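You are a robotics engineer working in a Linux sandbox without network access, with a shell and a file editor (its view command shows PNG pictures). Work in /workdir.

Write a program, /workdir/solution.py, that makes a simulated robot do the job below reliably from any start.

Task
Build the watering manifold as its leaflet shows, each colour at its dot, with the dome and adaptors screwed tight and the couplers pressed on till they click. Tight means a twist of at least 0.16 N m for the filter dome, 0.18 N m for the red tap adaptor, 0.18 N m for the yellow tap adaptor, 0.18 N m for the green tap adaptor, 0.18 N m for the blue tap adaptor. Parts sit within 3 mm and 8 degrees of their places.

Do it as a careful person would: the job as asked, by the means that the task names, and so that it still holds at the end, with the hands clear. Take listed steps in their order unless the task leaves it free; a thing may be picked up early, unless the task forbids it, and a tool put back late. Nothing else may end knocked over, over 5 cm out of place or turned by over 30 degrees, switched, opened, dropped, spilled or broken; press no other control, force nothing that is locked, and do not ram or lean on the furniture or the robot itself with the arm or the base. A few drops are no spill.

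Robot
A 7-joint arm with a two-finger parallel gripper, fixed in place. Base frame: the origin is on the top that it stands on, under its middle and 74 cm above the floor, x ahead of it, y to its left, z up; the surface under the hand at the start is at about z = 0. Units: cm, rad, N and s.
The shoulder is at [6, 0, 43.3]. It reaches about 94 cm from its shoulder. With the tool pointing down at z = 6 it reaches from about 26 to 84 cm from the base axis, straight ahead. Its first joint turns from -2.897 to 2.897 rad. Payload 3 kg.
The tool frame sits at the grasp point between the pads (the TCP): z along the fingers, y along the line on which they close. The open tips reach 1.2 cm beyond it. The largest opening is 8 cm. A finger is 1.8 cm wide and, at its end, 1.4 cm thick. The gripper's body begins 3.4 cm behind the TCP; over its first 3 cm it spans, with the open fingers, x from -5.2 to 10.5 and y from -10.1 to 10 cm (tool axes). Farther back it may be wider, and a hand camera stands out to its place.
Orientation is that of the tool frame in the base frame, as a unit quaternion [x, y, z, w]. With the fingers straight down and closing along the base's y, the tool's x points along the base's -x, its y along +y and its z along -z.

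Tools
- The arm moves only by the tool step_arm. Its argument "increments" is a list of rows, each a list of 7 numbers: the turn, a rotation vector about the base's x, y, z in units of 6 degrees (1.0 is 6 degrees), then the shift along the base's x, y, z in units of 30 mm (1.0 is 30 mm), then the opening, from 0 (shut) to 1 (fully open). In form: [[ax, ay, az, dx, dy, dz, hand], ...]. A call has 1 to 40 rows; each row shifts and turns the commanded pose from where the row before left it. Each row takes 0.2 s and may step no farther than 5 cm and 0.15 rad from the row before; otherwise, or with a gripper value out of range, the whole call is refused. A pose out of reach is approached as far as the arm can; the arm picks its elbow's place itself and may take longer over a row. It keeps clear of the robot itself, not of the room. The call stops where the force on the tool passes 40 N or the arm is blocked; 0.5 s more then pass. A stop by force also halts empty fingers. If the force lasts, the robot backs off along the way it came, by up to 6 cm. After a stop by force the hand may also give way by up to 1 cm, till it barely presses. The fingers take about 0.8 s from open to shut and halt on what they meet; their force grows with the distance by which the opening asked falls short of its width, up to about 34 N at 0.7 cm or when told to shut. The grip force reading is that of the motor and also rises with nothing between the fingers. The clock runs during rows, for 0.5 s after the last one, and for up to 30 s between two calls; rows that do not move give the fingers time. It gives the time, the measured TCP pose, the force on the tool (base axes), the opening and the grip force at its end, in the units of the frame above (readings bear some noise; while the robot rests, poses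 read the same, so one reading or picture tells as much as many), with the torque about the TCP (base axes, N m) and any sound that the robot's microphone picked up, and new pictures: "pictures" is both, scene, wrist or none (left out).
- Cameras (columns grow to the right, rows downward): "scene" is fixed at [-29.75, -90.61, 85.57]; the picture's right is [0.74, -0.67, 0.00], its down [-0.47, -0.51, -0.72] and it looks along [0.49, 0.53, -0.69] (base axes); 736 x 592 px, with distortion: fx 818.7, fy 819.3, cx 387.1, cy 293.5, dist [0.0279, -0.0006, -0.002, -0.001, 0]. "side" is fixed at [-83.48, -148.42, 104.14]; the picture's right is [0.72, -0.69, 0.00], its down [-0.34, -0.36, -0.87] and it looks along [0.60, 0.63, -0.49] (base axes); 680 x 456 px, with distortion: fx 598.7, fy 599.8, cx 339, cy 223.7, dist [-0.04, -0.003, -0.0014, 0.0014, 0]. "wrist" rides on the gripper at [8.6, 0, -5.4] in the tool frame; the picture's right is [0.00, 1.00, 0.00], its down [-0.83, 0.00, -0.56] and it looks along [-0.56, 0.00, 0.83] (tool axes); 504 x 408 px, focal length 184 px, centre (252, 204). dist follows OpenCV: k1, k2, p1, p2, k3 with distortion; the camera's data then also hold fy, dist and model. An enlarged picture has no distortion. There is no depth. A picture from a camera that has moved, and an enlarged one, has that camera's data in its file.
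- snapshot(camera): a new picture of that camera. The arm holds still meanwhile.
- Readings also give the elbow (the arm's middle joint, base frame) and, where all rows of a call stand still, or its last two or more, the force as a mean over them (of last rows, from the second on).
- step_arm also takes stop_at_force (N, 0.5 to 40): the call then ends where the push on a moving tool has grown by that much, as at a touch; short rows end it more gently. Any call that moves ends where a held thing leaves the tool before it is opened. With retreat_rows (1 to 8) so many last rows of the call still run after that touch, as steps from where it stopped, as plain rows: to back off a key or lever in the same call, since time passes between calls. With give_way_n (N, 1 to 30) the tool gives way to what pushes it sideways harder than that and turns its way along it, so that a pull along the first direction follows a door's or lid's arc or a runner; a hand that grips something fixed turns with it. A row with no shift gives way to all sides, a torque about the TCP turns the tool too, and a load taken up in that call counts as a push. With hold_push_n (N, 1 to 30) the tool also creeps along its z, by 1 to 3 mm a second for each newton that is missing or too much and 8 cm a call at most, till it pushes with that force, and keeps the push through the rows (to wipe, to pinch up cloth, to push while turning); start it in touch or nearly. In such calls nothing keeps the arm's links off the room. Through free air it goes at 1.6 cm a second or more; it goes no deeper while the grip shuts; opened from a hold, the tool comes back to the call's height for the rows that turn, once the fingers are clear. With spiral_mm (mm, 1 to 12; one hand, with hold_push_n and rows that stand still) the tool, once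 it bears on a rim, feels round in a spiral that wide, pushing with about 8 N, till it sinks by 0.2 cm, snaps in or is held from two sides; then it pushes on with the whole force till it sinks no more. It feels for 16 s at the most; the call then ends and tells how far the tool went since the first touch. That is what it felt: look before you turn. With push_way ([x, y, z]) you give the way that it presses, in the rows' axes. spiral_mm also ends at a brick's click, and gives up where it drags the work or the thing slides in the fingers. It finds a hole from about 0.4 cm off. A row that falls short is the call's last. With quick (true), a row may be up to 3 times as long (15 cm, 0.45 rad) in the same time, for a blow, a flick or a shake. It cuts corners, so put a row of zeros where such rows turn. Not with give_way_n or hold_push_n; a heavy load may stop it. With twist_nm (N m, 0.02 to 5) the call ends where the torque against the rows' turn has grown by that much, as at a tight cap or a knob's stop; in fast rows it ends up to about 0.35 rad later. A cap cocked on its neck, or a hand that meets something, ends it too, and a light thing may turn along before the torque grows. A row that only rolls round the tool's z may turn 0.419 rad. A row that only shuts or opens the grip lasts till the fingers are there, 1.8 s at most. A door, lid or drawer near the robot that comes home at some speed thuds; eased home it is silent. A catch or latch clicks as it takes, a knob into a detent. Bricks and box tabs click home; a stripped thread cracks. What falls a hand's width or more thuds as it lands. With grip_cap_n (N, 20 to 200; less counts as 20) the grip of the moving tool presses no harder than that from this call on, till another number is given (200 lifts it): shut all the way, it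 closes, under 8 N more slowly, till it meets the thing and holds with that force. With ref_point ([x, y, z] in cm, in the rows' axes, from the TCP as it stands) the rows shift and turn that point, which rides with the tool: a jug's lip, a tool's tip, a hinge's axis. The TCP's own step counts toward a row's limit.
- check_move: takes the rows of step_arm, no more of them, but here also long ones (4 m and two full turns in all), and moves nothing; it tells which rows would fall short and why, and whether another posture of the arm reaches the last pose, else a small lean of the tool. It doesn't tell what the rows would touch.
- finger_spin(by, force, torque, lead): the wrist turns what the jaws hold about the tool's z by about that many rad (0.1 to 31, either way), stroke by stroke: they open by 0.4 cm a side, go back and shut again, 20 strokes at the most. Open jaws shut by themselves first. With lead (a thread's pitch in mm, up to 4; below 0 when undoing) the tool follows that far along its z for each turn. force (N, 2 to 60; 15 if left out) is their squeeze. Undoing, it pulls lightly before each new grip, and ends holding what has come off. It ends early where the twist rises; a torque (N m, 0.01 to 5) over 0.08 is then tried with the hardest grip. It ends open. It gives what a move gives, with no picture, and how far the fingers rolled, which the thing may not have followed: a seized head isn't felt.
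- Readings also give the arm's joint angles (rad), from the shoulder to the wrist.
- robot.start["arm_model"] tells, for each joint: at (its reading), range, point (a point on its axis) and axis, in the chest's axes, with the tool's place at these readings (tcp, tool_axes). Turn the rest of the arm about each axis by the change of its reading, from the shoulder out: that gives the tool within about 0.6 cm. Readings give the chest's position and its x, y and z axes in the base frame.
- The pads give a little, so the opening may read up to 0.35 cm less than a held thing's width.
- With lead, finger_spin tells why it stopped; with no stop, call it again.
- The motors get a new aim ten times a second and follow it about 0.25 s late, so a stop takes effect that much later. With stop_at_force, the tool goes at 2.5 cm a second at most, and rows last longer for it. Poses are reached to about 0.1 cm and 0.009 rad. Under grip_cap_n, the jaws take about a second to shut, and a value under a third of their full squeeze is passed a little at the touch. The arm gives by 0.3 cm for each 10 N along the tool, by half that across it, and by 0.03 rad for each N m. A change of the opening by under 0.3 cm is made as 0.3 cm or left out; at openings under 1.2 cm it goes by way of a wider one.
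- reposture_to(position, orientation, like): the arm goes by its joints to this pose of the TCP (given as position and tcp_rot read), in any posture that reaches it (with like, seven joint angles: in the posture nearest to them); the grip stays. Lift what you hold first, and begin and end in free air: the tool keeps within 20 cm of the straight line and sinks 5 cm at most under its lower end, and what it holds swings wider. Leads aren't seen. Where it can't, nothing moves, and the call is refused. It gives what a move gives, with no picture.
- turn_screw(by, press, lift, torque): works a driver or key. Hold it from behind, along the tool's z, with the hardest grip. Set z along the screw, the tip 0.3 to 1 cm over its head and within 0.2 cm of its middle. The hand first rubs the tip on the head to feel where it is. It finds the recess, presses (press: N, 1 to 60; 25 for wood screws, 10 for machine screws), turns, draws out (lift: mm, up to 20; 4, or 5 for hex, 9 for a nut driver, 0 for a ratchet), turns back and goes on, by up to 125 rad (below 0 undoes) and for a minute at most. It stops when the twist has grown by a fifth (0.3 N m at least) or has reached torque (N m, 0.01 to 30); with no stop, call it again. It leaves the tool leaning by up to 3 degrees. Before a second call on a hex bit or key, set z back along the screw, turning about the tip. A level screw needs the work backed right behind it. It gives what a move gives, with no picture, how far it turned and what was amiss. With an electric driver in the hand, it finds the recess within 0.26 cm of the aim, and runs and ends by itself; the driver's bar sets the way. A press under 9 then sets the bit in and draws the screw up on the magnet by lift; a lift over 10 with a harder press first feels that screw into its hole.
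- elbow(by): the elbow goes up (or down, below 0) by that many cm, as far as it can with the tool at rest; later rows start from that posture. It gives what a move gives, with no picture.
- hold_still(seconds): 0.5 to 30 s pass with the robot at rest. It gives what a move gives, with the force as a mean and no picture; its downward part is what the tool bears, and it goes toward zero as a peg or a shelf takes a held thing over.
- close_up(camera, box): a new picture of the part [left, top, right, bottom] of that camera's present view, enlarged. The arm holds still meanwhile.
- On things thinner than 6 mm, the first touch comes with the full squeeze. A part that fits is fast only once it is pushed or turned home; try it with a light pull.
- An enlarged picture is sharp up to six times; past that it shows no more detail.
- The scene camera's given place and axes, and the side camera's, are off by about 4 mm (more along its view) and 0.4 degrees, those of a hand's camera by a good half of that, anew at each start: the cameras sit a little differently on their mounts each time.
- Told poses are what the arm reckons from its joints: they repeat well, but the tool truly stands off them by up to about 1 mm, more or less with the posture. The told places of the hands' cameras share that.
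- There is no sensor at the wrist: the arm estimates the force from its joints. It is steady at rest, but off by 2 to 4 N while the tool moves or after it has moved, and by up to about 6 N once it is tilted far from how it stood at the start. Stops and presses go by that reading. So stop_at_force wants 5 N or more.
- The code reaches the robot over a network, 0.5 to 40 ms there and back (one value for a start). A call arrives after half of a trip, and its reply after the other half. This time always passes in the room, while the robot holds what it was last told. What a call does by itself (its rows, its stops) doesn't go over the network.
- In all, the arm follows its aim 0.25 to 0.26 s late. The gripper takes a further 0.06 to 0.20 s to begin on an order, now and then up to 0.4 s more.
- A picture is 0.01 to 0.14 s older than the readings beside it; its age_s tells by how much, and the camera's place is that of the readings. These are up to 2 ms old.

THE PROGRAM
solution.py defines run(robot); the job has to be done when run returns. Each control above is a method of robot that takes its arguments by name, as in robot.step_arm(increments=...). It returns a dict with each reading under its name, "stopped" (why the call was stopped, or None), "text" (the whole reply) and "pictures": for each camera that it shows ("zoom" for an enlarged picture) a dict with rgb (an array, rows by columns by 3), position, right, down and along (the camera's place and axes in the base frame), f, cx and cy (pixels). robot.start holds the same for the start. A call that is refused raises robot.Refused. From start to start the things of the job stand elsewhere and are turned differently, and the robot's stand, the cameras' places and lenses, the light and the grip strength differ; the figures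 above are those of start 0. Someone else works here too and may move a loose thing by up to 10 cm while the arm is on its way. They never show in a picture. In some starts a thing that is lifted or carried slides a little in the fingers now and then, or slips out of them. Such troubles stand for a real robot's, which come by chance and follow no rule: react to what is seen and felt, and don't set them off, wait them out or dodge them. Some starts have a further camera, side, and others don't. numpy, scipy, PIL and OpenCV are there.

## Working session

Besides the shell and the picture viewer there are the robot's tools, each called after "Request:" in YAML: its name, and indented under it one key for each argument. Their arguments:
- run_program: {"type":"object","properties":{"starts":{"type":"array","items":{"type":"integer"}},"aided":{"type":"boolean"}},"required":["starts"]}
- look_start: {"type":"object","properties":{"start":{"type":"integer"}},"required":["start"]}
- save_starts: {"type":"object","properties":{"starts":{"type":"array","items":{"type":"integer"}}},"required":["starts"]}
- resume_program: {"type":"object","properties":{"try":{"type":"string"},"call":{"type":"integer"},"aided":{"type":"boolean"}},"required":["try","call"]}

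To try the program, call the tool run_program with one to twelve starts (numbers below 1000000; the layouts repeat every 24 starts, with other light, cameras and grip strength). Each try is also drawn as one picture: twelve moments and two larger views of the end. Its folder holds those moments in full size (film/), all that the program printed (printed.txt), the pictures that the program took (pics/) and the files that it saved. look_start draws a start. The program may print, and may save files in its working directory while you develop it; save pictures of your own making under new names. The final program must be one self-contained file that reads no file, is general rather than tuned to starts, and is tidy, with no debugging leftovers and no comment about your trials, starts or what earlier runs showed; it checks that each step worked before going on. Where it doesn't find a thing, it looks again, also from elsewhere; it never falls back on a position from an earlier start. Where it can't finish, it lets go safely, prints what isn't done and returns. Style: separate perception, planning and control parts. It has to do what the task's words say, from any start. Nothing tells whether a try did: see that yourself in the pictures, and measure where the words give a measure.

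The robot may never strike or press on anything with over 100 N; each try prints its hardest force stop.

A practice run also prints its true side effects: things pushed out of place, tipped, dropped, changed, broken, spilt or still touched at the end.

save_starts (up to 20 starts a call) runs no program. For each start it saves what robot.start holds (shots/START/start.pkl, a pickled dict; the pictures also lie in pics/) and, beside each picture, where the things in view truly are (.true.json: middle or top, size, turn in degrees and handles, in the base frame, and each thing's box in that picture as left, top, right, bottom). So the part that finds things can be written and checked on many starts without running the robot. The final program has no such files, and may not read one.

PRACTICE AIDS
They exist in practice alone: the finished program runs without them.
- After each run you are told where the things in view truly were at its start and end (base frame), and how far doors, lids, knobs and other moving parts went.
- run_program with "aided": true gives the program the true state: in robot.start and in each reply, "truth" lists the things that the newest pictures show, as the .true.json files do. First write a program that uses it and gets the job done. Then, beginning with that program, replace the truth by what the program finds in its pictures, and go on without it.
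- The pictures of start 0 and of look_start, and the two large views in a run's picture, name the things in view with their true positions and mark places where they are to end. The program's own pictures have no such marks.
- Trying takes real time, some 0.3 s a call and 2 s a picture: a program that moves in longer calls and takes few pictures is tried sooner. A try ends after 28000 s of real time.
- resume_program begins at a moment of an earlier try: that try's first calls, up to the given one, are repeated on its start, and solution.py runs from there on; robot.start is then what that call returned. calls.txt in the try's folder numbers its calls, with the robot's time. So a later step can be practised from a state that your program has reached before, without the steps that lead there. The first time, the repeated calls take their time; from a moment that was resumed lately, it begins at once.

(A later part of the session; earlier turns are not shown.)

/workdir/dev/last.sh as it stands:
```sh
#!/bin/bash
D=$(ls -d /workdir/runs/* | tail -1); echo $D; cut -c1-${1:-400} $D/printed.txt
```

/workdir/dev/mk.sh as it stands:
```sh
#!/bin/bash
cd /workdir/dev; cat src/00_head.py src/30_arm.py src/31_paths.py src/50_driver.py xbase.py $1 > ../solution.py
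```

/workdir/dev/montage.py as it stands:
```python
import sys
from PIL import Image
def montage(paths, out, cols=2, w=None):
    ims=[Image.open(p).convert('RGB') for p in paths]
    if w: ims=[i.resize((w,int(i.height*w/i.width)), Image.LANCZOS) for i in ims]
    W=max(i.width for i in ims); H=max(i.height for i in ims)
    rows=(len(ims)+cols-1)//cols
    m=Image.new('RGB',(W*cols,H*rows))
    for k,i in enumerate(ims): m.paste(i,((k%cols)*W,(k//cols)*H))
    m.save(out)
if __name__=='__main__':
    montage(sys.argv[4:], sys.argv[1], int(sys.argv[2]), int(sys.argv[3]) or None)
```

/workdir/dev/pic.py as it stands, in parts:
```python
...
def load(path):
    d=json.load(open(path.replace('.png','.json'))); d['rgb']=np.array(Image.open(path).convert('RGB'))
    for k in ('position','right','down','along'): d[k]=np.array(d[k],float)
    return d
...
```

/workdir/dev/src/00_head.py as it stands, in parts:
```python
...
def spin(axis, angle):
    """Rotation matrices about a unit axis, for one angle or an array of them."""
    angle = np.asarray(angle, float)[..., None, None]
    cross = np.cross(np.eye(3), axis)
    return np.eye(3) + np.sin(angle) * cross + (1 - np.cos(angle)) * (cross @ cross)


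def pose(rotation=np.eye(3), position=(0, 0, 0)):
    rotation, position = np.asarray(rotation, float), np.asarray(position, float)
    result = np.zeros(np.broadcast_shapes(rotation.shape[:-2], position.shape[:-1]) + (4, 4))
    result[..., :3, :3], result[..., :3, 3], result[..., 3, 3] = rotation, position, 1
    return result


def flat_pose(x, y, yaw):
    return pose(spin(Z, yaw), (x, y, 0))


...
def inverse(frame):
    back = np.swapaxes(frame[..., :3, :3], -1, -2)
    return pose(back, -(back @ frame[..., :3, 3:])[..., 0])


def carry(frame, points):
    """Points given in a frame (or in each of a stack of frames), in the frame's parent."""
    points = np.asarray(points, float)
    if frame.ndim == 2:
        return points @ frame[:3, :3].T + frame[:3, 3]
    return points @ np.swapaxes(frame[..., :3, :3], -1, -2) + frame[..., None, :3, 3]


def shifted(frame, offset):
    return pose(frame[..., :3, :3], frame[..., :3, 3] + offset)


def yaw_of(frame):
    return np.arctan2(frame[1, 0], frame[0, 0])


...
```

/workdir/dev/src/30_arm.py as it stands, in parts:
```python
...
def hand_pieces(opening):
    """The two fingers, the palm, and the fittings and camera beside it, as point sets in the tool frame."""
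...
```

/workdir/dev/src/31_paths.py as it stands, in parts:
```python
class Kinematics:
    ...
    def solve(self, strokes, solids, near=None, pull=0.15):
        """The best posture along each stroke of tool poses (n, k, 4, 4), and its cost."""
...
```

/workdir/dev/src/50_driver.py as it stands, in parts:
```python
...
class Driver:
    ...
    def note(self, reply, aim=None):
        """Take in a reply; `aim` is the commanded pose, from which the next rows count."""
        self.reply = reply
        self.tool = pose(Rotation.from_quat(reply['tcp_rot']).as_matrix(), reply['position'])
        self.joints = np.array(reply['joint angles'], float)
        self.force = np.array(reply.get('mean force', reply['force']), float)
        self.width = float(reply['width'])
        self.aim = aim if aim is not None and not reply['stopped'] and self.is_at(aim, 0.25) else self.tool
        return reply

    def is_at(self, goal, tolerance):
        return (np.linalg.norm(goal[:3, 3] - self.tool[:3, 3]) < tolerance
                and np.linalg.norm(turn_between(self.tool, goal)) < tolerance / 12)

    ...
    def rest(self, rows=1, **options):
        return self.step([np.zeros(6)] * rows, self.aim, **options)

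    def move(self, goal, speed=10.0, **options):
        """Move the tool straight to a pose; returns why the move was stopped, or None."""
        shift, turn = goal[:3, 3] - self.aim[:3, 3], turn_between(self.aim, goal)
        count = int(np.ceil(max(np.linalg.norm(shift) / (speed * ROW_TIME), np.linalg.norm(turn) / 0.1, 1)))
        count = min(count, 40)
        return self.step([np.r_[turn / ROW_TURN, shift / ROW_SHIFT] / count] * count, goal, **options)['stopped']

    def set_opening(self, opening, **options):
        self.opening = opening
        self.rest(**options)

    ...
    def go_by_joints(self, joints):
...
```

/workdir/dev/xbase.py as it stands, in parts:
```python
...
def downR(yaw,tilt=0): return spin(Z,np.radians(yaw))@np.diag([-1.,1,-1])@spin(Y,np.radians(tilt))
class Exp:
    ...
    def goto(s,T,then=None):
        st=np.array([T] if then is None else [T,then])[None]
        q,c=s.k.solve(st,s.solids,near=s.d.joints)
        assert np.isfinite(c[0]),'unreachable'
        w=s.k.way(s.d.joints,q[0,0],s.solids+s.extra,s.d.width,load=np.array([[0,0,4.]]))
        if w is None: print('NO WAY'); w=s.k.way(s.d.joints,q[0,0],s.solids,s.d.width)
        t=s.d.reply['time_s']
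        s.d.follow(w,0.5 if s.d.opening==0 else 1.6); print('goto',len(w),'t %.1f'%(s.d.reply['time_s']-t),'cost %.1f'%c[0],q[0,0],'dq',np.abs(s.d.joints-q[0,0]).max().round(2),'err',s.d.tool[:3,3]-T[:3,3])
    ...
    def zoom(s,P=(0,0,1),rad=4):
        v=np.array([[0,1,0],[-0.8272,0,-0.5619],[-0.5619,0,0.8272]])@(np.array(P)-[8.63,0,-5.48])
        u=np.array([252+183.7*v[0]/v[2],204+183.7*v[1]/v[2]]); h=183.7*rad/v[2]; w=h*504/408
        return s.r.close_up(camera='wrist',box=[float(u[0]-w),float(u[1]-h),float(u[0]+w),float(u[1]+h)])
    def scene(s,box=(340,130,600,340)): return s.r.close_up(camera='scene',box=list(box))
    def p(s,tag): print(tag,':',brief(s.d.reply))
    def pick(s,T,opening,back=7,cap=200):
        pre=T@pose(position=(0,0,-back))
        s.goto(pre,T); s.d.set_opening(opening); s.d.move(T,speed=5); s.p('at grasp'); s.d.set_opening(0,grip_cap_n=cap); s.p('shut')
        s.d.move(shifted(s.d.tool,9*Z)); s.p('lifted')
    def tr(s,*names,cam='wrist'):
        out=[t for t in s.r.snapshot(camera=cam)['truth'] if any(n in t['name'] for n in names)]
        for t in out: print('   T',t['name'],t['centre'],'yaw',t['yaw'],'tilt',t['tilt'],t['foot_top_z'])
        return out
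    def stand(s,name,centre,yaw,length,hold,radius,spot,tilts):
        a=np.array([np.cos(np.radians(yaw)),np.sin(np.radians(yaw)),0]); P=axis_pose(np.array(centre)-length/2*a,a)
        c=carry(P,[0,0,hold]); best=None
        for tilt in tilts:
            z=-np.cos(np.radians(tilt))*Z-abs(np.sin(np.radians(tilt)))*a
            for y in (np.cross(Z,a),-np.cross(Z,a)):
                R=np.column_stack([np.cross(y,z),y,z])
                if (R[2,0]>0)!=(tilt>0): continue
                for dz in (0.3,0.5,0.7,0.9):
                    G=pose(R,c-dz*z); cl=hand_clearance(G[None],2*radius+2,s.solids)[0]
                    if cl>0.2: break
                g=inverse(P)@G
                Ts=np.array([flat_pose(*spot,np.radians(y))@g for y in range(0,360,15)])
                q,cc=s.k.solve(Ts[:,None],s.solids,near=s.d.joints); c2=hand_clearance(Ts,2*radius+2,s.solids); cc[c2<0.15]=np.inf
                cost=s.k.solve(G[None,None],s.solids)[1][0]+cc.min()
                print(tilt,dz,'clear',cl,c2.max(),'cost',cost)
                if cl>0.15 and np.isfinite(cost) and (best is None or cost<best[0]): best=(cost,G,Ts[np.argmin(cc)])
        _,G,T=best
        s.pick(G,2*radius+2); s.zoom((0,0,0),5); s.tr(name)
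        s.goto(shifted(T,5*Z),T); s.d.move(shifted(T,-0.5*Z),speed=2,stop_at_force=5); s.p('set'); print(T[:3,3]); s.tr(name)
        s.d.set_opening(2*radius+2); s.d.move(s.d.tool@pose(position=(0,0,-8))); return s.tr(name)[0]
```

Request:
resume_program:
  try: "014_start0"
  call: 176
  aided: true

```text
start 0: the program crashed; ended at 296 s after 2 calls; force stops 0; side effects: none; picture: runs/015_start0/film.png
truly, at the start (base frame, cm): watering manifold middle [39.4, -32.4, 3.8], turned -86.0 degrees; filter screen middle [25.7, -15.6, 3.0], turned 25.0 degrees; flow insert middle [26.9, -32.4, 1.3], turned 58.0 degrees; flow insert middle [21.5, -39.1, 1.3], turned 56.0 degrees; flow insert middle [24.3, -46.5, 1.3], turned 107.0 degrees; flow insert middle [42.0, -67.6, 1.3], turned -173.0 degrees; filter dome middle [47.3, -5.7, 2.4], turned -158.0 degrees; red tap adaptor middle [35.7, -3.8, 1.6], turned 82.0 degrees; red hose coupler middle [19.0, -59.6, 3.0], turned 155.0 degrees; yellow tap adaptor middle [10.1, -31.7, 1.6], turned -35.0 degrees; yellow hose coupler middle [27.5, -39.0, 1.5], turned 120.0 degrees; green tap adaptor middle [17.9, -5.1, 1.6], turned 34.0 degrees; green hose coupler middle [28.8, -74.2, 1.5], turned -102.0 degrees; blue tap adaptor middle [25.5, -23.2, 1.6], turned -151.0 degrees; blue hose coupler middle [16.7, -44.6, 1.5], turned 91.0 degrees; leaflet middle [57.9, -34.8, 13.3], turned -90.0 degrees
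truly, at the end (base frame, cm): watering manifold middle [39.4, -32.3, 3.8], turned -86.0 degrees; filter screen middle [38.3, -18.9, 9.0], turned 25.0 degrees; flow insert middle [39.5, -32.9, 7.6], turned 56.0 degrees; flow insert middle [21.5, -39.1, 1.3], turned 56.0 degrees; flow insert middle [24.3, -46.5, 1.3], turned 107.0 degrees; flow insert middle [42.0, -67.6, 1.3], turned -173.0 degrees; filter dome middle [38.4, -18.9, 9.5], turned 45.0 degrees; red tap adaptor middle [35.7, -3.8, 1.6], turned 82.0 degrees; red hose coupler middle [19.0, -59.6, 3.0], turned 155.0 degrees; yellow tap adaptor middle [10.1, -31.7, 1.6], turned -35.0 degrees; yellow hose coupler middle [27.5, -39.0, 1.5], turned 120.0 degrees; green tap adaptor middle [17.9, -5.1, 1.6], turned 34.0 degrees; green hose coupler middle [28.8, -74.2, 1.5], turned -102.0 degrees; blue tap adaptor middle [25.5, -23.2, 1.6], turned -151.0 degrees; blue hose coupler middle [16.7, -44.6, 1.5], turned 91.0 degrees; leaflet middle [57.9, -34.8, 13.3], turned -90.0 degrees
-30 0.3 clear 0.3455771365940059 -0.5033320996790813 cost inf
-34 0.3 clear 0.3226329264032515 -0.026869440626633434 cost inf
46 0.3 clear 0.29143465626518505 -1.3961582363228437 cost inf
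50 0.3 clear 0.29374893031908655 -0.6559777958764066 cost inf
54 0.3 clear 0.2144808402541436 0.09519354162144467 cost inf
Traceback (most recent call last):
  File "solution.py", line 474, in run
    t=e.stand('yellow tap',(10.1,-31.7,1.6),-35,5.0,1.6,1.6,(22,-30),(-30,-34,46,50,54))
  File "solution.py", line 466, in stand
    _,G,T=best
    ^^^^^
TypeError: cannot unpack non-iterable NoneType object
```

```bash
cd /workdir; dev/last.sh 260 | head -32
```

```text
/workdir/runs/015_start0
-30 0.3 clear 0.3455771365940059 -0.5033320996790813 cost inf
-34 0.3 clear 0.3226329264032515 -0.026869440626633434 cost inf
46 0.3 clear 0.29143465626518505 -1.3961582363228437 cost inf
50 0.3 clear 0.29374893031908655 -0.6559777958764066 cost inf
54 0.3 clear 0.2144808402541436 0.09519354162144467 cost inf
Traceback (most recent call last):
  File "solution.py", line 474, in run
    t=e.stand('yellow tap',(10.1,-31.7,1.6),-35,5.0,1.6,1.6,(22,-30),(-30,-34,46,50,54))
  File "solution.py", line 466, in stand
    _,G,T=best
    ^^^^^
TypeError: cannot unpack non-iterable NoneType object
```

```bash
cd /workdir/dev; cat src/00_head.py src/30_arm.py src/31_paths.py src/50_driver.py > lib0.py; cat > t5.py <<'E'
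from lib0 import *
np.set_printoptions(precision=2,suppress=True,linewidth=200)
pcs=hand_pieces(5.0)
def low(tilt,cam_up):
    R=np.diag([-1.,1,-1])@spin(Y,np.radians(tilt))
    if (R[2,0]>0)!=cam_up: R=np.diag([-1.,1,-1])@spin(Y,-np.radians(tilt))
    return np.array([(p@R.T)[:,2].min() for p in pcs])
for t in range(26,66,4): print('up',t,low(t,True),' down',90-t,low(90-t,False))
E
python3 t5.py
```

```text
up 26 [-1.5  -1.5   2.22  8.58  1.77  9.4   8.8 ]  down 64 [-1.38 -1.38 -0.22 -6.92  4.58 -4.21  1.9 ]
up 30 [-1.51 -1.51  1.99  9.01  1.3   9.29  8.21]  down 60 [-1.42 -1.42  0.05 -6.12  4.76 -3.53  2.72]
up 34 [-1.53 -1.53  1.76  9.41  0.82  9.14  7.58]  down 56 [-1.46 -1.46  0.33 -5.3   4.92 -2.83  3.53]
up 38 [-1.53 -1.53  1.51  9.59  0.34  8.94  6.91]  down 52 [-1.49 -1.49  0.6  -4.61  5.06 -2.12  4.32]
up 42 [-1.53 -1.53  1.26  9.7  -0.14  8.7   6.2 ]  down 48 [-1.51 -1.51  0.86 -3.92  5.17 -1.4   5.09]
up 46 [-1.52 -1.52  1.    9.77 -0.61  8.41  5.47]  down 44 [-1.52 -1.52  1.13 -3.21  5.25 -0.67  5.84]
up 50 [-1.5  -1.5   0.73  9.8  -1.09  8.08  4.71]  down 40 [-1.53 -1.53  1.38 -2.49  5.31  0.07  6.56]
up 54 [-1.47 -1.47  0.46  9.77 -1.56  7.72  3.93]  down 36 [-1.53 -1.53  1.63 -1.75  5.35  0.8   7.25]
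up 58 [-1.44 -1.44  0.19  9.7  -2.03  7.31  3.13]  down 32 [-1.52 -1.52  1.88 -1.    5.35  1.53  7.9 ]
up 62 [-1.4  -1.4  -0.08  9.58 -2.48  6.87  2.31]  down 28 [-1.51 -1.51  2.11 -0.25  5.33  2.25  8.51]
```

```bash
cd /workdir/dev; python3 - <<'E'
s=open('xbase.py').read()
s=s.replace("for dz in (0.3,0.5,0.7,0.9):\n                    G=pose(R,c-dz*z);","for dz in (0.1,0.3,0.45,0.6):\n                    G=pose(R,c+dz*Z);").replace("if cl>0.2: break","if cl>0.3: break")
open('xbase.py','w').write(s)
E
sed -i 's/-35,5.0,1.6,1.6,(22,-30),(-30,-34,46,50,54)/-35,5.0,2.2,1.6,(22,-30),(-36,54)/' e9.py; ./mk.sh e9.py
```

```text
(no output)
```

Request:
resume_program:
  try: "014_start0"
  call: 176
  aided: true

```text
start 0: the program ran to its end; ended at 450 s after 106 calls; force stops 0; side effects: mf adaptor yellow is still touched; picture: runs/016_start0/film.png
truly, at the start (base frame, cm): watering manifold middle [39.4, -32.4, 3.8], turned -86.0 degrees; filter screen middle [25.7, -15.6, 3.0], turned 25.0 degrees; flow insert middle [26.9, -32.4, 1.3], turned 58.0 degrees; flow insert middle [21.5, -39.1, 1.3], turned 56.0 degrees; flow insert middle [24.3, -46.5, 1.3], turned 107.0 degrees; flow insert middle [42.0, -67.6, 1.3], turned -173.0 degrees; filter dome middle [47.3, -5.7, 2.4], turned -158.0 degrees; red tap adaptor middle [35.7, -3.8, 1.6], turned 82.0 degrees; red hose coupler middle [19.0, -59.6, 3.0], turned 155.0 degrees; yellow tap adaptor middle [10.1, -31.7, 1.6], turned -35.0 degrees; yellow hose coupler middle [27.5, -39.0, 1.5], turned 120.0 degrees; green tap adaptor middle [17.9, -5.1, 1.6], turned 34.0 degrees; green hose coupler middle [28.8, -74.2, 1.5], turned -102.0 degrees; blue tap adaptor middle [25.5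, -23.2, 1.6], turned -151.0 degrees; blue hose coupler middle [16.7, -44.6, 1.5], turned 91.0 degrees; leaflet middle [57.9, -34.8, 13.3], turned -90.0 degrees
truly, at the end (base frame, cm): watering manifold middle [39.4, -32.3, 3.8], turned -86.0 degrees; filter screen middle [38.3, -18.9, 9.0], turned 25.0 degrees; flow insert middle [39.5, -32.9, 7.5], turned 56.0 degrees; flow insert middle [20.7, -37.6, 1.1], turned 56.0 degrees; flow insert middle [24.3, -46.5, 1.3], turned 107.0 degrees; flow insert middle [42.0, -67.6, 1.3], turned -173.0 degrees; filter dome middle [38.4, -18.9, 9.5], turned 45.0 degrees; red tap adaptor middle [35.7, -3.8, 1.6], turned 82.0 degrees; red hose coupler middle [19.0, -59.6, 3.0], turned 155.0 degrees; yellow tap adaptor middle [39.4, -32.8, 8.9], turned -90.0 degrees; yellow hose coupler middle [27.5, -39.0, 1.5], turned 120.0 degrees; green tap adaptor middle [17.9, -5.1, 1.6], turned 34.0 degrees; green hose coupler middle [28.8, -74.2, 1.5], turned -102.0 degrees; blue tap adaptor middle [25.5, -23.2, 1.6], turned -151.0 degrees; blue hose coupler middle [16.7, -44.6, 1.5], turned 91.0 degrees; leaflet middle [57.9, -34.8, 13.3], turned -90.0 degrees
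 position: [22.16, -29.13, 2.25]; force: [0.1, 1.8, 0.6]; mean force: [0.24, 1.84, 0.82]; wrist_torque: [-0.09, -0.03, 0.0]; width: 3.14; grasp_force: 34.5
lifted : time_s: 340.9; position: [22.12, -29.19, 11.16]; force: [-1.0, 1.7, -0.3]; wrist_torque: [-0.11, -0.04, 0.13]; width: 3.14; grasp_force: 34.6
   T yellow tap adaptor [22.2, -29.2, 11.4] yaw -90.0 tilt 0 [8.9, 13.9]
goto 2 t 4.7 cost 0.2 [-0.93  0.42  0.12  2.46 -0.19  0.26 -0.71] dq 0.02 err [ 0.01 -0.05  0.04]
above : time_s: 346.6; position: [39.45, -32.88, 13.02]; force: [-1.5, 1.3, 0.6]; mean force: [-1.52, 1.28, 0.61]; wrist_torque: [-0.34, -0.13, 0.12]; width: 3.14; grasp_force: 33.8
down : time_s: 349.5; position: [39.4, -32.85, 9.21]; force: [-1.4, 0.8, -0.3]; wrist_torque: [0.01, -0.12, 0.21]; width: 3.14; grasp_force: 33.6; stopped in row 12: the force on the tool changed by as much as was asked; 
rest : time_s: 350.4; position: [39.4, -32.85, 9.21]; force: [-1.1, 0.5, -0.4]; mean force: [-1.13, 0.54, -0.55]; wrist_torque: [-0.01, -0.13, 0.22]; width: 3.14; grasp_force: 33.8
   T yellow tap adaptor [39.4, -32.8, 9.4] yaw -86.0 tilt 0 [6.9, 11.9]
0 t 357.3 139.1 z 9.14 tq 0.05 [-0.03, -0.05, 0.03] [-3.6, -0.1, -0.1] 3.14 None [(-177.0, [6.9, 11.9])]
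1 t 365.4 139.0 z 9.06 tq 0.01 [-0.01, -0.08, 0.14] [-3.9, -1.5, 1.0] 3.12 None [(93.0, [6.8, 11.8])]
2 t 373.4 138.9 z 8.97 tq 0.06 [0.02, -0.08, 0.08] [-3.8, -0.6, -0.9] 3.12 None [(2.0, [6.8, 11.8])]
3 t 381.2 139.0 z 8.9 tq 0.11 [-0.04, -0.09, 0.0] [-4.4, -1.1, -1.5] 3.12 None [(-88.0, [6.8, 11.8])]
4 t 389.0 138.8 z 8.77 tq 0.07 [0.05, -0.25, -0.06] [-5.8, 1.2, 0.3] 3.12 None [(-178.0, [6.7, 11.7])]
5 t 397.7 138.9 z 8.75 tq -0.03 [-0.05, -0.11, 0.01] [-5.3, -1.2, -0.5] 3.12 None [(92.0, [6.7, 11.7])]
6 t 406.0 138.2 z 8.62 tq 0.13 [-0.07, -0.03, 0.03] [-4.7, -1.8, -0.6] 3.14 None [(1.0, [6.6, 11.6])]
7 t 415.0 139.1 z 8.81 tq 0.01 [-0.23, -0.02, -0.03] [-0.8, -5.0, 1.0] 3.12 None [(-89.0, [6.6, 11.6])]
8 t 423.1 139.1 z 8.67 tq 0.12 [-0.15, -0.12, 0.03] [-0.8, -6.6, 0.5] 3.12 None [(180.0, [6.5, 11.5])]
9 t 431.7 139.1 z 8.56 tq 0.03 [0.06, 0.07, 0.09] [1.4, -7.2, 0.9] 3.12 None [(89.0, [6.5, 11.5])]
10 t 440.4 139.1 z 8.49 tq 0.05 [-0.1, 0.04, -0.04] [1.2, -7.3, 1.4] 3.12 None [(-1.0, [6.4, 11.4])]
11 t 449.7 141.2 z 8.44 tq 0.04 [0.06, -0.21, -0.13] [0.3, 0.6, 0.5] 3.12 stopped in row 8: the torque grew by the amount asked; the commanded pose is now the measured one [(-90.0, [6.4, 11.4])]
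[-0.71  0.56 -0.04  2.41  0.12  0.17 -0.18]
```

```bash
cd /workdir; dev/last.sh 260 | head -24
```

```text
/workdir/runs/016_start0
-36 0.45 clear 0.30248844330895963 0.6381452645664005 cost 0.5598243618591152
54 0.3 clear 0.33814526456640337 0.4524884433089582 cost 0.8163766924906467
goto 2 t 11.6 cost 0.9 [-1.36  0.55  0.11  2.43 -0.6   0.8  -3.23] dq 0.02 err [0.01 0.01 0.01]
at grasp : time_s: 311.4; position: [9.99, -31.72, 2.53]; force: [-3.0, 2.9, 20.3]; wrist_torque: [-1.5, -1.96, -0.08]; width: 5.28; grasp_force: 0.1
shut : time_s: 313.1; position: [9.94, -31.73, 2.55]; force: [-2.5, 4.4, 21.6]; mean force: [-2.53, 4.34, 20.95]; wrist_torque: [-1.38, -1.87, 0.09]; width: 3.12; grasp_force: 34.4
lifted : time_s: 314.6; position: [9.84, -31.52, 11.03]; force: [-0.6, 0.9, 1.2]; wrist_torque: [-0.11, -0.06, -0.22]; width: 3.12; grasp_force: 34.1
   T yellow tap adaptor [9.8, -31.5, 10.1] yaw -42.0 tilt 94 [8.3, 11.9]
goto 2 t 10.7 cost 0.6 [-1.3   0.72  0.07  2.17  0.25  1.17  0.13] dq 0.03 err [0.   0.   0.05]
set : time_s: 328.1; position: [22.02, -30.53, 3.34]; force: [1.1, 1.3, 0.6]; wrist_torque: [-0.28, 0.14, -0.11]; width: 3.12; grasp_force: 33.9; stopped in row 12: the force on the tool changed by as much as was asked; 
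[ 22.   -30.45   2.2 ]
   T yellow tap adaptor [22.0, -29.6, 3.4] yaw -90.0 tilt 5 [0.7, 6.0]
   T yellow tap adaptor [22.2, -29.1, 2.5] yaw -90.0 tilt 0 [0.0, 5.0]
goto 3 t 4.5 cost 0.8 [-1.14  0.43 -0.12  2.76 -0.9  -0.06 -0.35] dq 0.02 err [0.   0.02 0.  ]
at grasp : time_s: 338.5; position: [22.16, -29.1, 2.2]; force: [0.6, 2.0, 0.6]; wrist_torque: [-0.12, 0.08, 0.12]; width: 4.9; grasp_force: 0.1
shut : time_s: 339.4; position: [22.16, -29.13, 2.25]; force: [0.1, 1.8, 0.6]; mean force: [0.24, 1.84, 0.82]; wrist_torque: [-0.09, -0.03, 0.0]; width: 3.14; grasp_force: 34.5
lifted : time_s: 340.9; position: [22.12, -29.19, 11.16]; force: [-1.0, 1.7, -0.3]; wrist_torque: [-0.11, -0.04, 0.13]; width: 3.14; grasp_force: 34.6
   T yellow tap adaptor [22.2, -29.2, 11.4] yaw -90.0 tilt 0 [8.9, 13.9]
goto 2 t 4.7 cost 0.2 [-0.93  0.42  0.12  2.46 -0.19  0.26 -0.71] dq 0.02 err [ 0.01 -0.05  0.04]
above : time_s: 346.6; position: [39.45, -32.88, 13.02]; force: [-1.5, 1.3, 0.6]; mean force: [-1.52, 1.28, 0.61]; wrist_torque: [-0.34, -0.13, 0.12]; width: 3.14; grasp_force: 33.8
down : time_s: 349.5; position: [39.4, -32.85, 9.21]; force: [-1.4, 0.8, -0.3]; wrist_torque: [0.01, -0.12, 0.21]; width: 3.14; grasp_force: 33.6; stopped in row 12: the force on the tool changed by as much as was asked; 
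rest : time_s: 350.4; position: [39.4, -32.85, 9.21]; force: [-1.1, 0.5, -0.4]; mean force: [-1.13, 0.54, -0.55]; wrist_torque: [-0.01, -0.13, 0.22]; width: 3.14; grasp_force: 33.8
   T yellow tap adaptor [39.4, -32.8, 9.4] yaw -86.0 tilt 0 [6.9, 11.9]
0 t 357.3 139.1 z 9.14 tq 0.05 [-0.03, -0.05, 0.03] [-3.6, -0.1, -0.1] 3.14 None [(-177.0, [6.9, 11.9])]
```

```bash
cd /workdir/dev; tail -7 ../runs/016_start0/calls.txt; python3 - <<'E'
s=open('src/50_driver.py').read()
s=s.replace("self.aim = aim if aim is not None and not reply['stopped'] and self.is_at(aim, 0.25) else self.tool","self.aim = aim if aim is not None and not reply['stopped'] else self.tool")
open('src/50_driver.py','w').write(s)
E
cat > e10.py <<'E'
def run(robot):
    e=Exp(robot); d=e.d; d.opening=4
    H=carry(e.M,[-13.5,0,0]); O=[carry(e.M,[-6+6.5*k,0,0]) for k in range(4)]
    d.set_opening(4.5)
    T=pose(downR(30),O[1]+8.7*Z)
    d.go_by_joints(e.k.solve(T[None,None],e.solids,near=d.joints,pull=3)[0][0,0]); print(d.aim[:3,3],d.tool[:3,3])
    for i in range(2):
        d.move(pose(downR(-30),O[1]+8.7*Z)); print(d.aim[:3,3],d.tool[:3,3])
        d.move(pose(downR(60),O[1]+8.7*Z)); print(d.aim[:3,3],d.tool[:3,3])
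    d.set_opening(0); e.p('shut')
    aim=d.aim@pose(spin(Z,0.8)); d.move(aim)
    for i in range(26):
        aim=d.aim@pose(spin(Z,0.05)); d.move(aim); d.aim=aim
        t=[t for t in robot.snapshot(camera='wrist')['truth'] if 'yellow tap' in t['name'] or 'manif' in t['name']] if i%2 else []
        print(i,'aim %.1f'%np.degrees(yaw_of(aim)),np.degrees(yaw_of(d.tool)).round(1),d.reply['wrist_torque'],d.reply['force'],d.width,[x['yaw'] for x in t],[l for l in d.reply['text'].split('\n') if 'sound' in l or 'hear' in l or 'stopped' in l])
    d.set_opening(4.5); print(d.aim[:3,3],d.tool[:3,3]); d.move(shifted(d.aim,8*Z))
    e.pick(pose(downR(0),(19,-59.6,3.7)),5); e.zoom((0,0,0),4); e.tr('red hose')
    e.goto(pose(downR(4),O[1]+17*Z)); d.rest(2); e.p('above'); e.zoom((0,0,2),5)
    d.move(pose(downR(4),O[1]+11*Z),speed=2,stop_at_force=6); e.p('down'); e.tr('red hose'); e.zoom((0,0,2),5); e.scene()
    for i in range(16):
        d.move(shifted(d.aim,-0.12*Z)); e.p('push'); 
        if i%2: e.tr('red hose')
        if d.reply['stopped']: break
    d.set_opening(4.5); d.move(shifted(d.aim,8*Z)); e.tr('red hose','yellow tap'); e.scene()
E
./mk.sh e10.py
```

```text
276 440.4 s step_arm
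277 440.4 s snapshot
278 442.3 s step_arm
279 446.0 s step_arm
280 446.9 s step_arm
281 449.7 s step_arm
282 449.7 s snapshot
```

Request:
resume_program:
  try: "016_start0"
  call: 278
  aided: true

```text
start 0: the program ran to its end; ended at 515 s after 89 calls; force stops 1, the hardest at 42 N; side effects: none; picture: runs/017_start0/film.png
truly, at the start (base frame, cm): watering manifold middle [39.4, -32.4, 3.8], turned -86.0 degrees; filter screen middle [25.7, -15.6, 3.0], turned 25.0 degrees; flow insert middle [26.9, -32.4, 1.3], turned 58.0 degrees; flow insert middle [21.5, -39.1, 1.3], turned 56.0 degrees; flow insert middle [24.3, -46.5, 1.3], turned 107.0 degrees; flow insert middle [42.0, -67.6, 1.3], turned -173.0 degrees; filter dome middle [47.3, -5.7, 2.4], turned -158.0 degrees; red tap adaptor middle [35.7, -3.8, 1.6], turned 82.0 degrees; red hose coupler middle [19.0, -59.6, 3.0], turned 155.0 degrees; yellow tap adaptor middle [10.1, -31.7, 1.6], turned -35.0 degrees; yellow hose coupler middle [27.5, -39.0, 1.5], turned 120.0 degrees; green tap adaptor middle [17.9, -5.1, 1.6], turned 34.0 degrees; green hose coupler middle [28.8, -74.2, 1.5], turned -102.0 degrees; blue tap adaptor middle [25.5, -23.2, 1.6], turned -151.0 degrees; blue hose coupler middle [16.7, -44.6, 1.5], turned 91.0 degrees; leaflet middle [57.9, -34.8, 13.3], turned -90.0 degrees
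truly, at the end (base frame, cm): watering manifold middle [39.4, -32.3, 3.8], turned -86.0 degrees; filter screen middle [38.3, -18.9, 9.0], turned 25.0 degrees; flow insert middle [39.5, -32.9, 7.5], turned 55.0 degrees; flow insert middle [20.7, -37.6, 1.1], turned 56.0 degrees; flow insert middle [24.3, -46.5, 1.3], turned 107.0 degrees; flow insert middle [42.0, -67.6, 1.3], turned -173.0 degrees; filter dome middle [38.4, -18.9, 9.5], turned 45.0 degrees; red tap adaptor middle [35.7, -3.8, 1.6], turned 82.0 degrees; red hose coupler middle [39.4, -32.8, 12.1], turned 159.0 degrees; yellow tap adaptor middle [39.4, -32.8, 8.9], turned -96.0 degrees; yellow hose coupler middle [27.5, -39.0, 1.5], turned 120.0 degrees; green tap adaptor middle [17.9, -5.1, 1.6], turned 34.0 degrees; green hose coupler middle [28.8, -74.2, 1.5], turned -102.0 degrees; blue tap adaptor middle [25.5, -23.2, 1.6], turned -151.0 degrees; blue hose coupler middle [16.7, -44.6, 1.5], turned 91.0 degrees; leaflet middle [57.9, -34.8, 13.3], turned -90.0 degrees
ce: 33.9
push : time_s: 503.8; position: [39.47, -32.85, 12.99]; force: [-1.7, 1.8, 5.0]; wrist_torque: [-0.02, 0.0, 0.09]; width: 2.58; grasp_force: 34.1
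   T red hose coupler [39.5, -32.9, 12.3] yaw 159.0 tilt 1 [9.2, 15.3]
push : time_s: 504.6; position: [39.47, -32.87, 12.98]; force: [-3.4, 3.2, 10.6]; wrist_torque: [0.04, 0.03, 0.07]; width: 2.58; grasp_force: 33.9
push : time_s: 505.3; position: [39.47, -32.87, 12.98]; force: [-3.9, 4.1, 13.2]; wrist_torque: [0.04, 0.04, 0.08]; width: 2.58; grasp_force: 33.3
   T red hose coupler [39.5, -32.9, 12.2] yaw 159.0 tilt 1 [9.2, 15.3]
push : time_s: 506.0; position: [39.47, -32.87, 12.97]; force: [-4.6, 4.8, 15.4]; wrist_torque: [0.05, 0.07, 0.08]; width: 2.58; grasp_force: 34.4
push : time_s: 506.8; position: [39.47, -32.87, 12.97]; force: [-5.6, 5.9, 18.2]; wrist_torque: [0.07, 0.09, 0.06]; width: 2.58; grasp_force: 34.0
   T red hose coupler [39.5, -32.9, 12.2] yaw 159.0 tilt 1 [9.2, 15.3]
push : time_s: 507.5; position: [39.47, -32.87, 12.96]; force: [-6.0, 6.5, 21.0]; wrist_torque: [0.1, 0.13, 0.08]; width: 2.58; grasp_force: 34.2
push : time_s: 508.2; position: [39.41, -32.85, 12.86]; force: [-8.5, 7.6, 22.6]; wrist_torque: [0.05, -0.09, 0.08]; width: 2.58; grasp_force: 34.4; heard: snap
   T red hose coupler [39.4, -32.8, 12.1] yaw 159.0 tilt 0 [9.1, 15.2]
push : time_s: 509.0; position: [39.41, -32.85, 12.86]; force: [-8.3, 7.7, 26.5]; wrist_torque: [0.13, -0.03, 0.07]; width: 2.58; grasp_force: 33.7
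push : time_s: 509.7; position: [39.41, -32.85, 12.86]; force: [-8.6, 8.3, 28.8]; wrist_torque: [0.15, 0.0, 0.06]; width: 2.58; grasp_force: 34.1
   T red hose coupler [39.4, -32.8, 12.1] yaw 159.0 tilt 0 [9.1, 15.2]
push : time_s: 510.5; position: [39.42, -32.85, 12.81]; force: [-9.1, 8.6, 30.2]; wrist_torque: [0.11, -0.01, 0.1]; width: 2.58; grasp_force: 33.5
push : time_s: 511.2; position: [39.46, -32.86, 12.8]; force: [-9.9, 9.7, 33.0]; wrist_torque: [0.1, 0.02, 0.15]; width: 2.58; grasp_force: 34.1
   T red hose coupler [39.4, -32.8, 12.1] yaw 159.0 tilt 0 [9.1, 15.2]
push : time_s: 512.2; position: [39.44, -32.84, 12.8]; force: [-1.1, 1.0, 0.3]; wrist_torque: [-0.07, -0.06, 0.1]; width: 2.58; grasp_force: 34.2; stopped in row 1: the force on the tool passed its limit at 42 N (the readings are from after the stop); the commanded pose is now the measured one
   T red hose coupler [39.4, -32.8, 12.1] yaw 159.0 tilt 0 [9.1, 15.1]
   T yellow tap adaptor [39.4, -32.8, 8.9] yaw -96.0 tilt 0 [6.4, 11.4]
```

```bash
cd /workdir; dev/last.sh 230 | head -58
```

```text
/workdir/runs/017_start0
[ 39.46 -32.84   8.7 ] [ 39.46 -32.79   8.72]
[ 39.46 -32.84   8.7 ] [ 39.55 -32.8    8.69]
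[ 39.46 -32.84   8.7 ] [ 39.46 -32.84   8.71]
[ 39.46 -32.84   8.7 ] [ 39.51 -32.82   8.73]
[ 39.46 -32.84   8.7 ] [ 39.44 -32.82   8.74]
shut : time_s: 460.5; position: [39.44, -32.82, 8.74]; force: [-0.6, 0.6, -0.3]; mean force: [-0.51, 0.55, -0.4]; wrist_torque: [-0.02, -0.1, 0.04]; width: 3.08; grasp_force: 33.5
0 aim -168.7 -168.6 [-0.05, 0.01, 0.13] [-0.6, 1.7, -0.5] 3.08 [] []
1 aim -171.6 -171.5 [-0.09, 0.0, 0.09] [-0.7, 0.7, 0.2] 3.08 [-86.0, -53.0] []
2 aim -174.4 -174.5 [-0.21, -0.03, 0.12] [-0.5, 1.6, 0.4] 3.08 [] []
3 aim -177.3 -177.1 [-0.24, -0.05, 0.06] [-0.6, 1.7, 0.1] 3.08 [-86.0, -58.0] []
4 aim 179.8 179.8 [-0.09, -0.2, 0.03] [-1.3, 1.5, 0.2] 3.08 [] []
5 aim 177.0 177.1 [-0.07, -0.2, 0.1] [-1.2, 1.8, 0.6] 3.08 [-86.0, -64.0] []
6 aim 174.1 174.0 [-0.16, -0.17, 0.03] [-0.9, 1.6, 0.8] 3.08 [] []
7 aim 171.2 171.1 [-0.23, -0.2, 0.03] [-1.3, 1.1, 0.5] 3.08 [-86.0, -70.0] []
8 aim 168.4 168.6 [-0.12, -0.11, 0.11] [-1.0, 1.1, 0.5] 3.08 [] []
9 aim 165.5 165.8 [0.1, -0.22, 0.04] [-0.6, 1.6, 0.5] 3.08 [-86.0, -75.0] []
10 aim 162.7 162.8 [-0.04, -0.06, -0.01] [-0.5, 0.9, 0.1] 3.08 [] []
11 aim 159.8 160.0 [-0.03, 0.07, 0.07] [-1.5, -0.1, 0.4] 3.08 [-86.0, -81.0] []
12 aim 156.9 157.0 [0.0, -0.16, 0.22] [-0.4, 0.8, -0.1] 3.08 [] []
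13 aim 154.1 154.5 [-0.12, 0.09, 0.11] [-2.1, -0.2, 0.8] 3.08 [-86.0, -86.0] []
14 aim 151.2 151.5 [0.25, -0.13, 0.23] [-2.2, 0.5, 0.8] 3.08 [] []
15 aim 148.3 148.9 [0.26, -0.22, 0.23] [-1.2, 0.2, 0.8] 3.08 [-86.0, -91.0] []
16 aim 145.5 146.2 [0.1, -0.12, 0.43] [-0.4, 0.7, 0.6] 3.08 [] []
17 aim 142.6 143.5 [-0.13, -0.12, 0.42] [-2.1, -0.5, 1.1] 3.1 [-86.0, -94.0] []
18 aim 139.7 140.7 [0.01, -0.04, 0.42] [-1.9, -1.1, 0.2] 3.1 [] []
19 aim 136.9 137.7 [-0.11, 0.1, 0.25] [-1.4, -0.3, 0.6] 3.12 [-86.0, -95.0] []
20 aim 134.0 134.8 [0.22, -0.28, 0.31] [-1.6, 0.4, 0.7] 3.12 [] []
21 aim 131.1 132.0 [0.13, -0.31, 0.52] [-0.8, 0.3, 0.8] 3.14 [-86.0, -95.0] []
22 aim 128.3 128.9 [-0.12, -0.19, 0.44] [-0.6, 0.9, 0.7] 3.14 [] []
23 aim 125.4 125.9 [-0.08, -0.04, 0.07] [-1.5, 0.0, 1.8] 3.14 [-86.0, -96.0] []
24 aim 122.5 123.1 [-0.15, 0.0, 0.26] [0.2, 1.3, 1.2] 3.12 [] []
25 aim 119.7 120.0 [-0.37, 0.23, 0.16] [-0.8, 1.3, 1.7] 3.12 [-86.0, -96.0] []
[ 39.46 -32.84   8.7 ] [ 39.45 -32.87   8.69]
goto 2 t 4.0 cost 0.3 [-1.34  0.72 -0.01  1.94  0.02  0.48 -1.37] dq 0.01 err [0.03 0.03 0.02]
at grasp : time_s: 490.7; position: [18.97, -59.57, 3.74]; force: [-1.9, 1.3, 0.7]; wrist_torque: [-0.15, -0.12, 0.28]; width: 5.02; grasp_force: 0.0
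shut : time_s: 491.9; position: [18.97, -59.56, 3.73]; force: [-1.9, 1.5, 0.6]; mean force: [-1.75, 1.45, 0.65]; wrist_torque: [-0.15, -0.11, 0.28]; width: 2.58; grasp_force: 33.9
lifted : time_s: 493.4; position: [18.95, -59.51, 12.76]; force: [-0.8, 1.1, -0.4]; wrist_torque: [-0.12, 0.0, -0.03]; width: 2.58; grasp_force: 33.3
   T red hose coupler [19.0, -59.5, 12.0] yaw 155.0 tilt 0 [9.0, 15.0]
goto 2 t 4.3 cost 0.2 [-0.81  0.3   0.03  2.49 -0.02  0.35 -0.83] dq 0.01 err [-0.   -0.02  0.05]
above : time_s: 499.4; position: [39.46, -32.88, 17.04]; force: [-0.2, 1.1, -1.4]; mean force: [-0.27, 0.96, -1.37]; wrist_torque: [-0.16, -0.09, -0.06]; width: 2.58; grasp_force: 33.7
down : time_s: 502.3; position: [39.45, -32.87, 12.99]; force: [-1.0, 1.8, 3.7]; wrist_torque: [-0.04, 0.02, 0.11]; width: 2.58; grasp_force: 33.5; stopped in row 12: the force on the tool changed by as much as was asked; 
   T red hose coupler [39.5, -32.9, 12.3] yaw 159.0 tilt 1 [9.2, 15.3]
push : time_s: 503.1; position: [39.47, -32.84, 13.0]; force: [-1.9, 0.5, 2.4]; wrist_torque: [-0.05, 0.03, 0.09]; width: 2.58; grasp_force: 33.9
push : time_s: 503.8; position: [39.47, -32.85, 12.99]; force: [-1.7, 1.8, 5.0]; wrist_torque: [-0.02, 0.0, 0.09]; width: 2.58; grasp_force: 34.1
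   T red hose coupler [39.5, -32.9, 12.3] yaw 159.0 tilt 1 [9.2, 15.3]
push : time_s: 504.6; position: [39.47, -32.87, 12.98]; force: [-3.4, 3.2, 10.6]; wrist_torque: [0.04, 0.03, 0.07]; width: 2.58; grasp_force: 33.9
push : time_s: 505.3; position: [39.47, -32.87, 12.98]; force: [-3.9, 4.1, 13.2]; wrist_torque: [0.04, 0.04, 0.08]; width: 2.58; grasp_force: 33.3
   T red hose coupler [39.5, -32.9, 12.2] yaw 159.0 tilt 1 [9.2, 15.3]
push : time_s: 506.0; position: [39.47, -32.87, 12.97]; force: [-4.6, 4.8, 15.4]; wrist_torque: [0.05, 0.07, 0.08]; width: 2.58; grasp_force: 34.4
push : time_s: 506.8; position: [39.47, -32.87, 12.97]; force: [-5.6, 5.9, 18.2]; wrist_torque: [0.07, 0.09, 0.06]; width: 2.58; grasp_force: 34.0
   T red hose coupler [39.5, -32.9, 12.2] yaw 159.0 tilt 1 [9.2, 15.3]
push : time_s: 507.5; position: [39.47, -32.87, 12.96]; force: [-6.0, 6.5, 21.0]; wrist_torque: [0.1, 0.13, 0.08]; width: 2.58; grasp_force: 34.2
push : time_s: 508.2; position: [39.41, -32.85, 12.86]; force: [-8.5, 7.6, 22.6]; wrist_torque: [0.05, -0.09, 0.08]; width: 2.58; grasp_force: 34.4; heard: snap
   T red hose coupler [39.4, -32.8, 12.1] yaw 159.0 tilt 0 [9.1, 15.2]
push : time_s: 509.0; position: [39.41, -32.85, 12.86]; force: [-8.3, 7.7, 26.5]; wrist_torque: [0.13, -0.03, 0.07]; width: 2.58; grasp_force: 33.7
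push : time_s: 509.7; position: [39.41, -32.85, 12.86]; force: [-8.6, 8.3, 28.8]; wrist_torque: [0.15, 0.0, 0.06]; width: 2.58; grasp_force: 34.1
   T red hose coupler [39.4, -32.8, 12.1] yaw 159.0 tilt 0 [9.1, 15.2]
```

```bash
cd /workdir/dev; cat > truths.py <<'E'
import json,glob,pickle,numpy as np
def things(s):
    out=[]
    for f in sorted(glob.glob(f'/workdir/shots/{s}/pics/*.true.json')):
        for t in json.load(open(f))['things']:
            if not any(o['name']==t['name'] and o['centre']==t['centre'] for o in out): out.append(t)
    return out
def start(s): return pickle.load(open(f'/workdir/shots/{s}/start.pkl','rb'))
E
cat > t6.py <<'E'
from lib0 import *
from truths import *
np.set_printoptions(precision=1,suppress=True,linewidth=200)
allp=[]
for s in range(14):
    T=things(s); L=[t for t in T if t['name']=='leaflet'][0]; M=[t for t in T if 'manifold' in t['name']][0]
    F=flat_pose(*L['centre'][:2],np.radians(L['yaw'])); Fi=inverse(F)
    P=[t for t in T if t['name']!='leaflet' and 'manifold' not in t['name'] and 'block' not in t['name']]
    c=np.array([t['centre'] for t in P]); loc=carry(Fi,c); allp.append(loc)
    dd=np.linalg.norm(c[:,None,:2]-c[None,:,:2],axis=-1)+99*np.eye(len(c))
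    r=np.hypot(c[:,0],c[:,1]); st=start(s)
    print(s,len(P),'man',carry(Fi,M['centre'])[:2],M['yaw']-L['yaw'],'base',carry(Fi,[0,0,0])[:2],'Lyaw',L['yaw'],'u',loc[:,0].min().round(),loc[:,0].max().round(),'v',loc[:,1].min().round(),loc[:,1].max().round(),'mind',dd.min().round(1),'r',np.sort(r)[[0,1,2,-2,-1]],'tcp',carry(Fi,st['position']),list(st['pictures']), [ (t['name'][:8],carry(Fi,t['centre'])[:2]) for t in T if 'block' in t['name']])
E
python3 t6.py
```

```text
0 14 man [ -2.4 -18.5] 4.0 base [-34.8 -57.9] Lyaw -90.0 u -31.0 39.0 v -48.0 -11.0 mind 6.0 r [18.6 30.1 33.3 79.6 79.6] tcp [-14.  -14.1  29.4] ['scene', 'wrist', 'side'] []
1 14 man [  1.2 -17.5] 1.0 base [-34.8 -57.9] Lyaw 0.0 u -36.0 40.0 v -42.0 -14.0 mind 6.2 r [27.4 27.6 28.1 77.4 84.1] tcp [ -2.5 -21.7  31.4] ['scene', 'wrist', 'side'] []Traceback (most recent call last):
  File "/workdir/dev/t6.py", line 6, in <module>
    T=things(s); L=[t for t in T if t['name']=='leaflet'][0]; M=[t for t in T if 'manifold' in t['name']][0]
                   ~~~~~~~~~~~~~~~~~~~~~~~~~~~~~~~~~~~~~~^^^
IndexError: list index out of range
```

```bash
cd /workdir/dev; sed -i "s/T=things(s); L=/T=things(s)\n    if not any(t['name']=='leaflet' for t in T): print(s,'no leaflet',len(T),[(t['centre'],t['yaw']) for t in T if 'manif' in t['name']]); continue\n    L=/" t6.py; python3 t6.py
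```

```text
0 14 man [ -2.4 -18.5] 4.0 base [-34.8 -57.9] Lyaw -90.0 u -31.0 39.0 v -48.0 -11.0 mind 6.0 r [18.6 30.1 33.3 79.6 79.6] tcp [-14.  -14.1  29.4] ['scene', 'wrist', 'side'] []
1 14 man [  1.2 -17.5] 1.0 base [-34.8 -57.9] Lyaw 0.0 u -36.0 40.0 v -42.0 -14.0 mind 6.2 r [27.4 27.6 28.1 77.4 84.1] tcp [ -2.5 -21.7  31.4] ['scene', 'wrist', 'side'] []
2 no leaflet 15 [([40.2, -36.0, 3.8], -92.0)]
3 13 man [  3.2 -16.8] 0.0 base [  6.2 -56.9] Lyaw -90.0 u -40.0 38.0 v -45.0 -7.0 mind 7.2 r [24.8 25.9 30.6 53.6 60.4] tcp [ 17.7 -12.3  26. ] ['scene', 'wrist', 'side'] [('insert b', array([ 27.5, -22.4]))]
4 no leaflet 15 [([46.5, -8.7, 3.8], -141.0)]
5 no leaflet 16 [([39.5, 37.3, 3.8], -90.0)]
6 no leaflet 15 [([38.6, -18.1, 3.8], -134.0)]
7 14 man [  0.1 -17.9] 0.0 base [-35.4 -56.8] Lyaw -89.0 u -41.0 41.0 v -49.0 -15.0 mind 5.6 r [21.3 27.1 27.4 78.9 79.8] tcp [-15.2 -12.7  34.8] ['scene', 'wrist', 'side'] []
8 14 man [ -1.4 -17.9] -1.0 base [-34.8 -57.9] Lyaw 0.0 u -39.0 40.0 v -50.0 -7.0 mind 6.0 r [23.9 26.8 34.1 83.2 87.2] tcp [-27.7 -16.   34. ] ['scene', 'wrist', 'side'] []
9 14 man [ -5.2 -19.2] 3.0 base [-34.8 -57.9] Lyaw -90.0 u -35.0 33.0 v -51.0 -6.0 mind 6.6 r [19.  23.1 25.5 70.5 84.6] tcp [  0.3 -26.4  33.2] ['scene', 'wrist', 'side'] []
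10 no leaflet 15 [([55.3, -1.5, 3.8], -138.0)]
11 14 man [ -0.  -18.9] 0.0 base [ 15.2 -57.9] Lyaw -90.0 u -34.0 38.0 v -42.0 -6.0 mind 7.3 r [18.7 26.6 26.8 53.2 64.8] tcp [-17.6 -32.2  32.2] ['scene', 'wrist', 'side'] []
12 14 man [  2.5 -18.7] -358.0 base [ 38.4 -57. ] Lyaw 180.0 u -39.0 42.0 v -45.0 -11.0 mind 7.4 r [24.1 24.1 31.2 74.3 81.9] tcp [  5.9 -24.7  32.6] ['scene', 'wrist', 'side'] []
13 14 man [  0.9 -17.4] 179.0 base [-34.8 -57.9] Lyaw 0.0 u -41.0 37.0 v -48.0 -10.0 mind 5.8 r [20.9 27.2 27.6 76.  81.7] tcp [-30.  -17.6  33.8] ['scene', 'wrist', 'side'] []
```

```bash
cd /workdir; python3 dev/montage.py dev/m1.png 4 460 $(for s in 1 2 3 4 5 6 7 8 9 10 11 13; do echo shots/$s/pics/000_scene.png; done); python3 dev/montage.py dev/m2.png 4 420 $(for s in 1 2 3 4 5 6 7 8 9 10 11 13; do echo shots/$s/pics/000_wrist.png; done)
```

```text
(no output)
```

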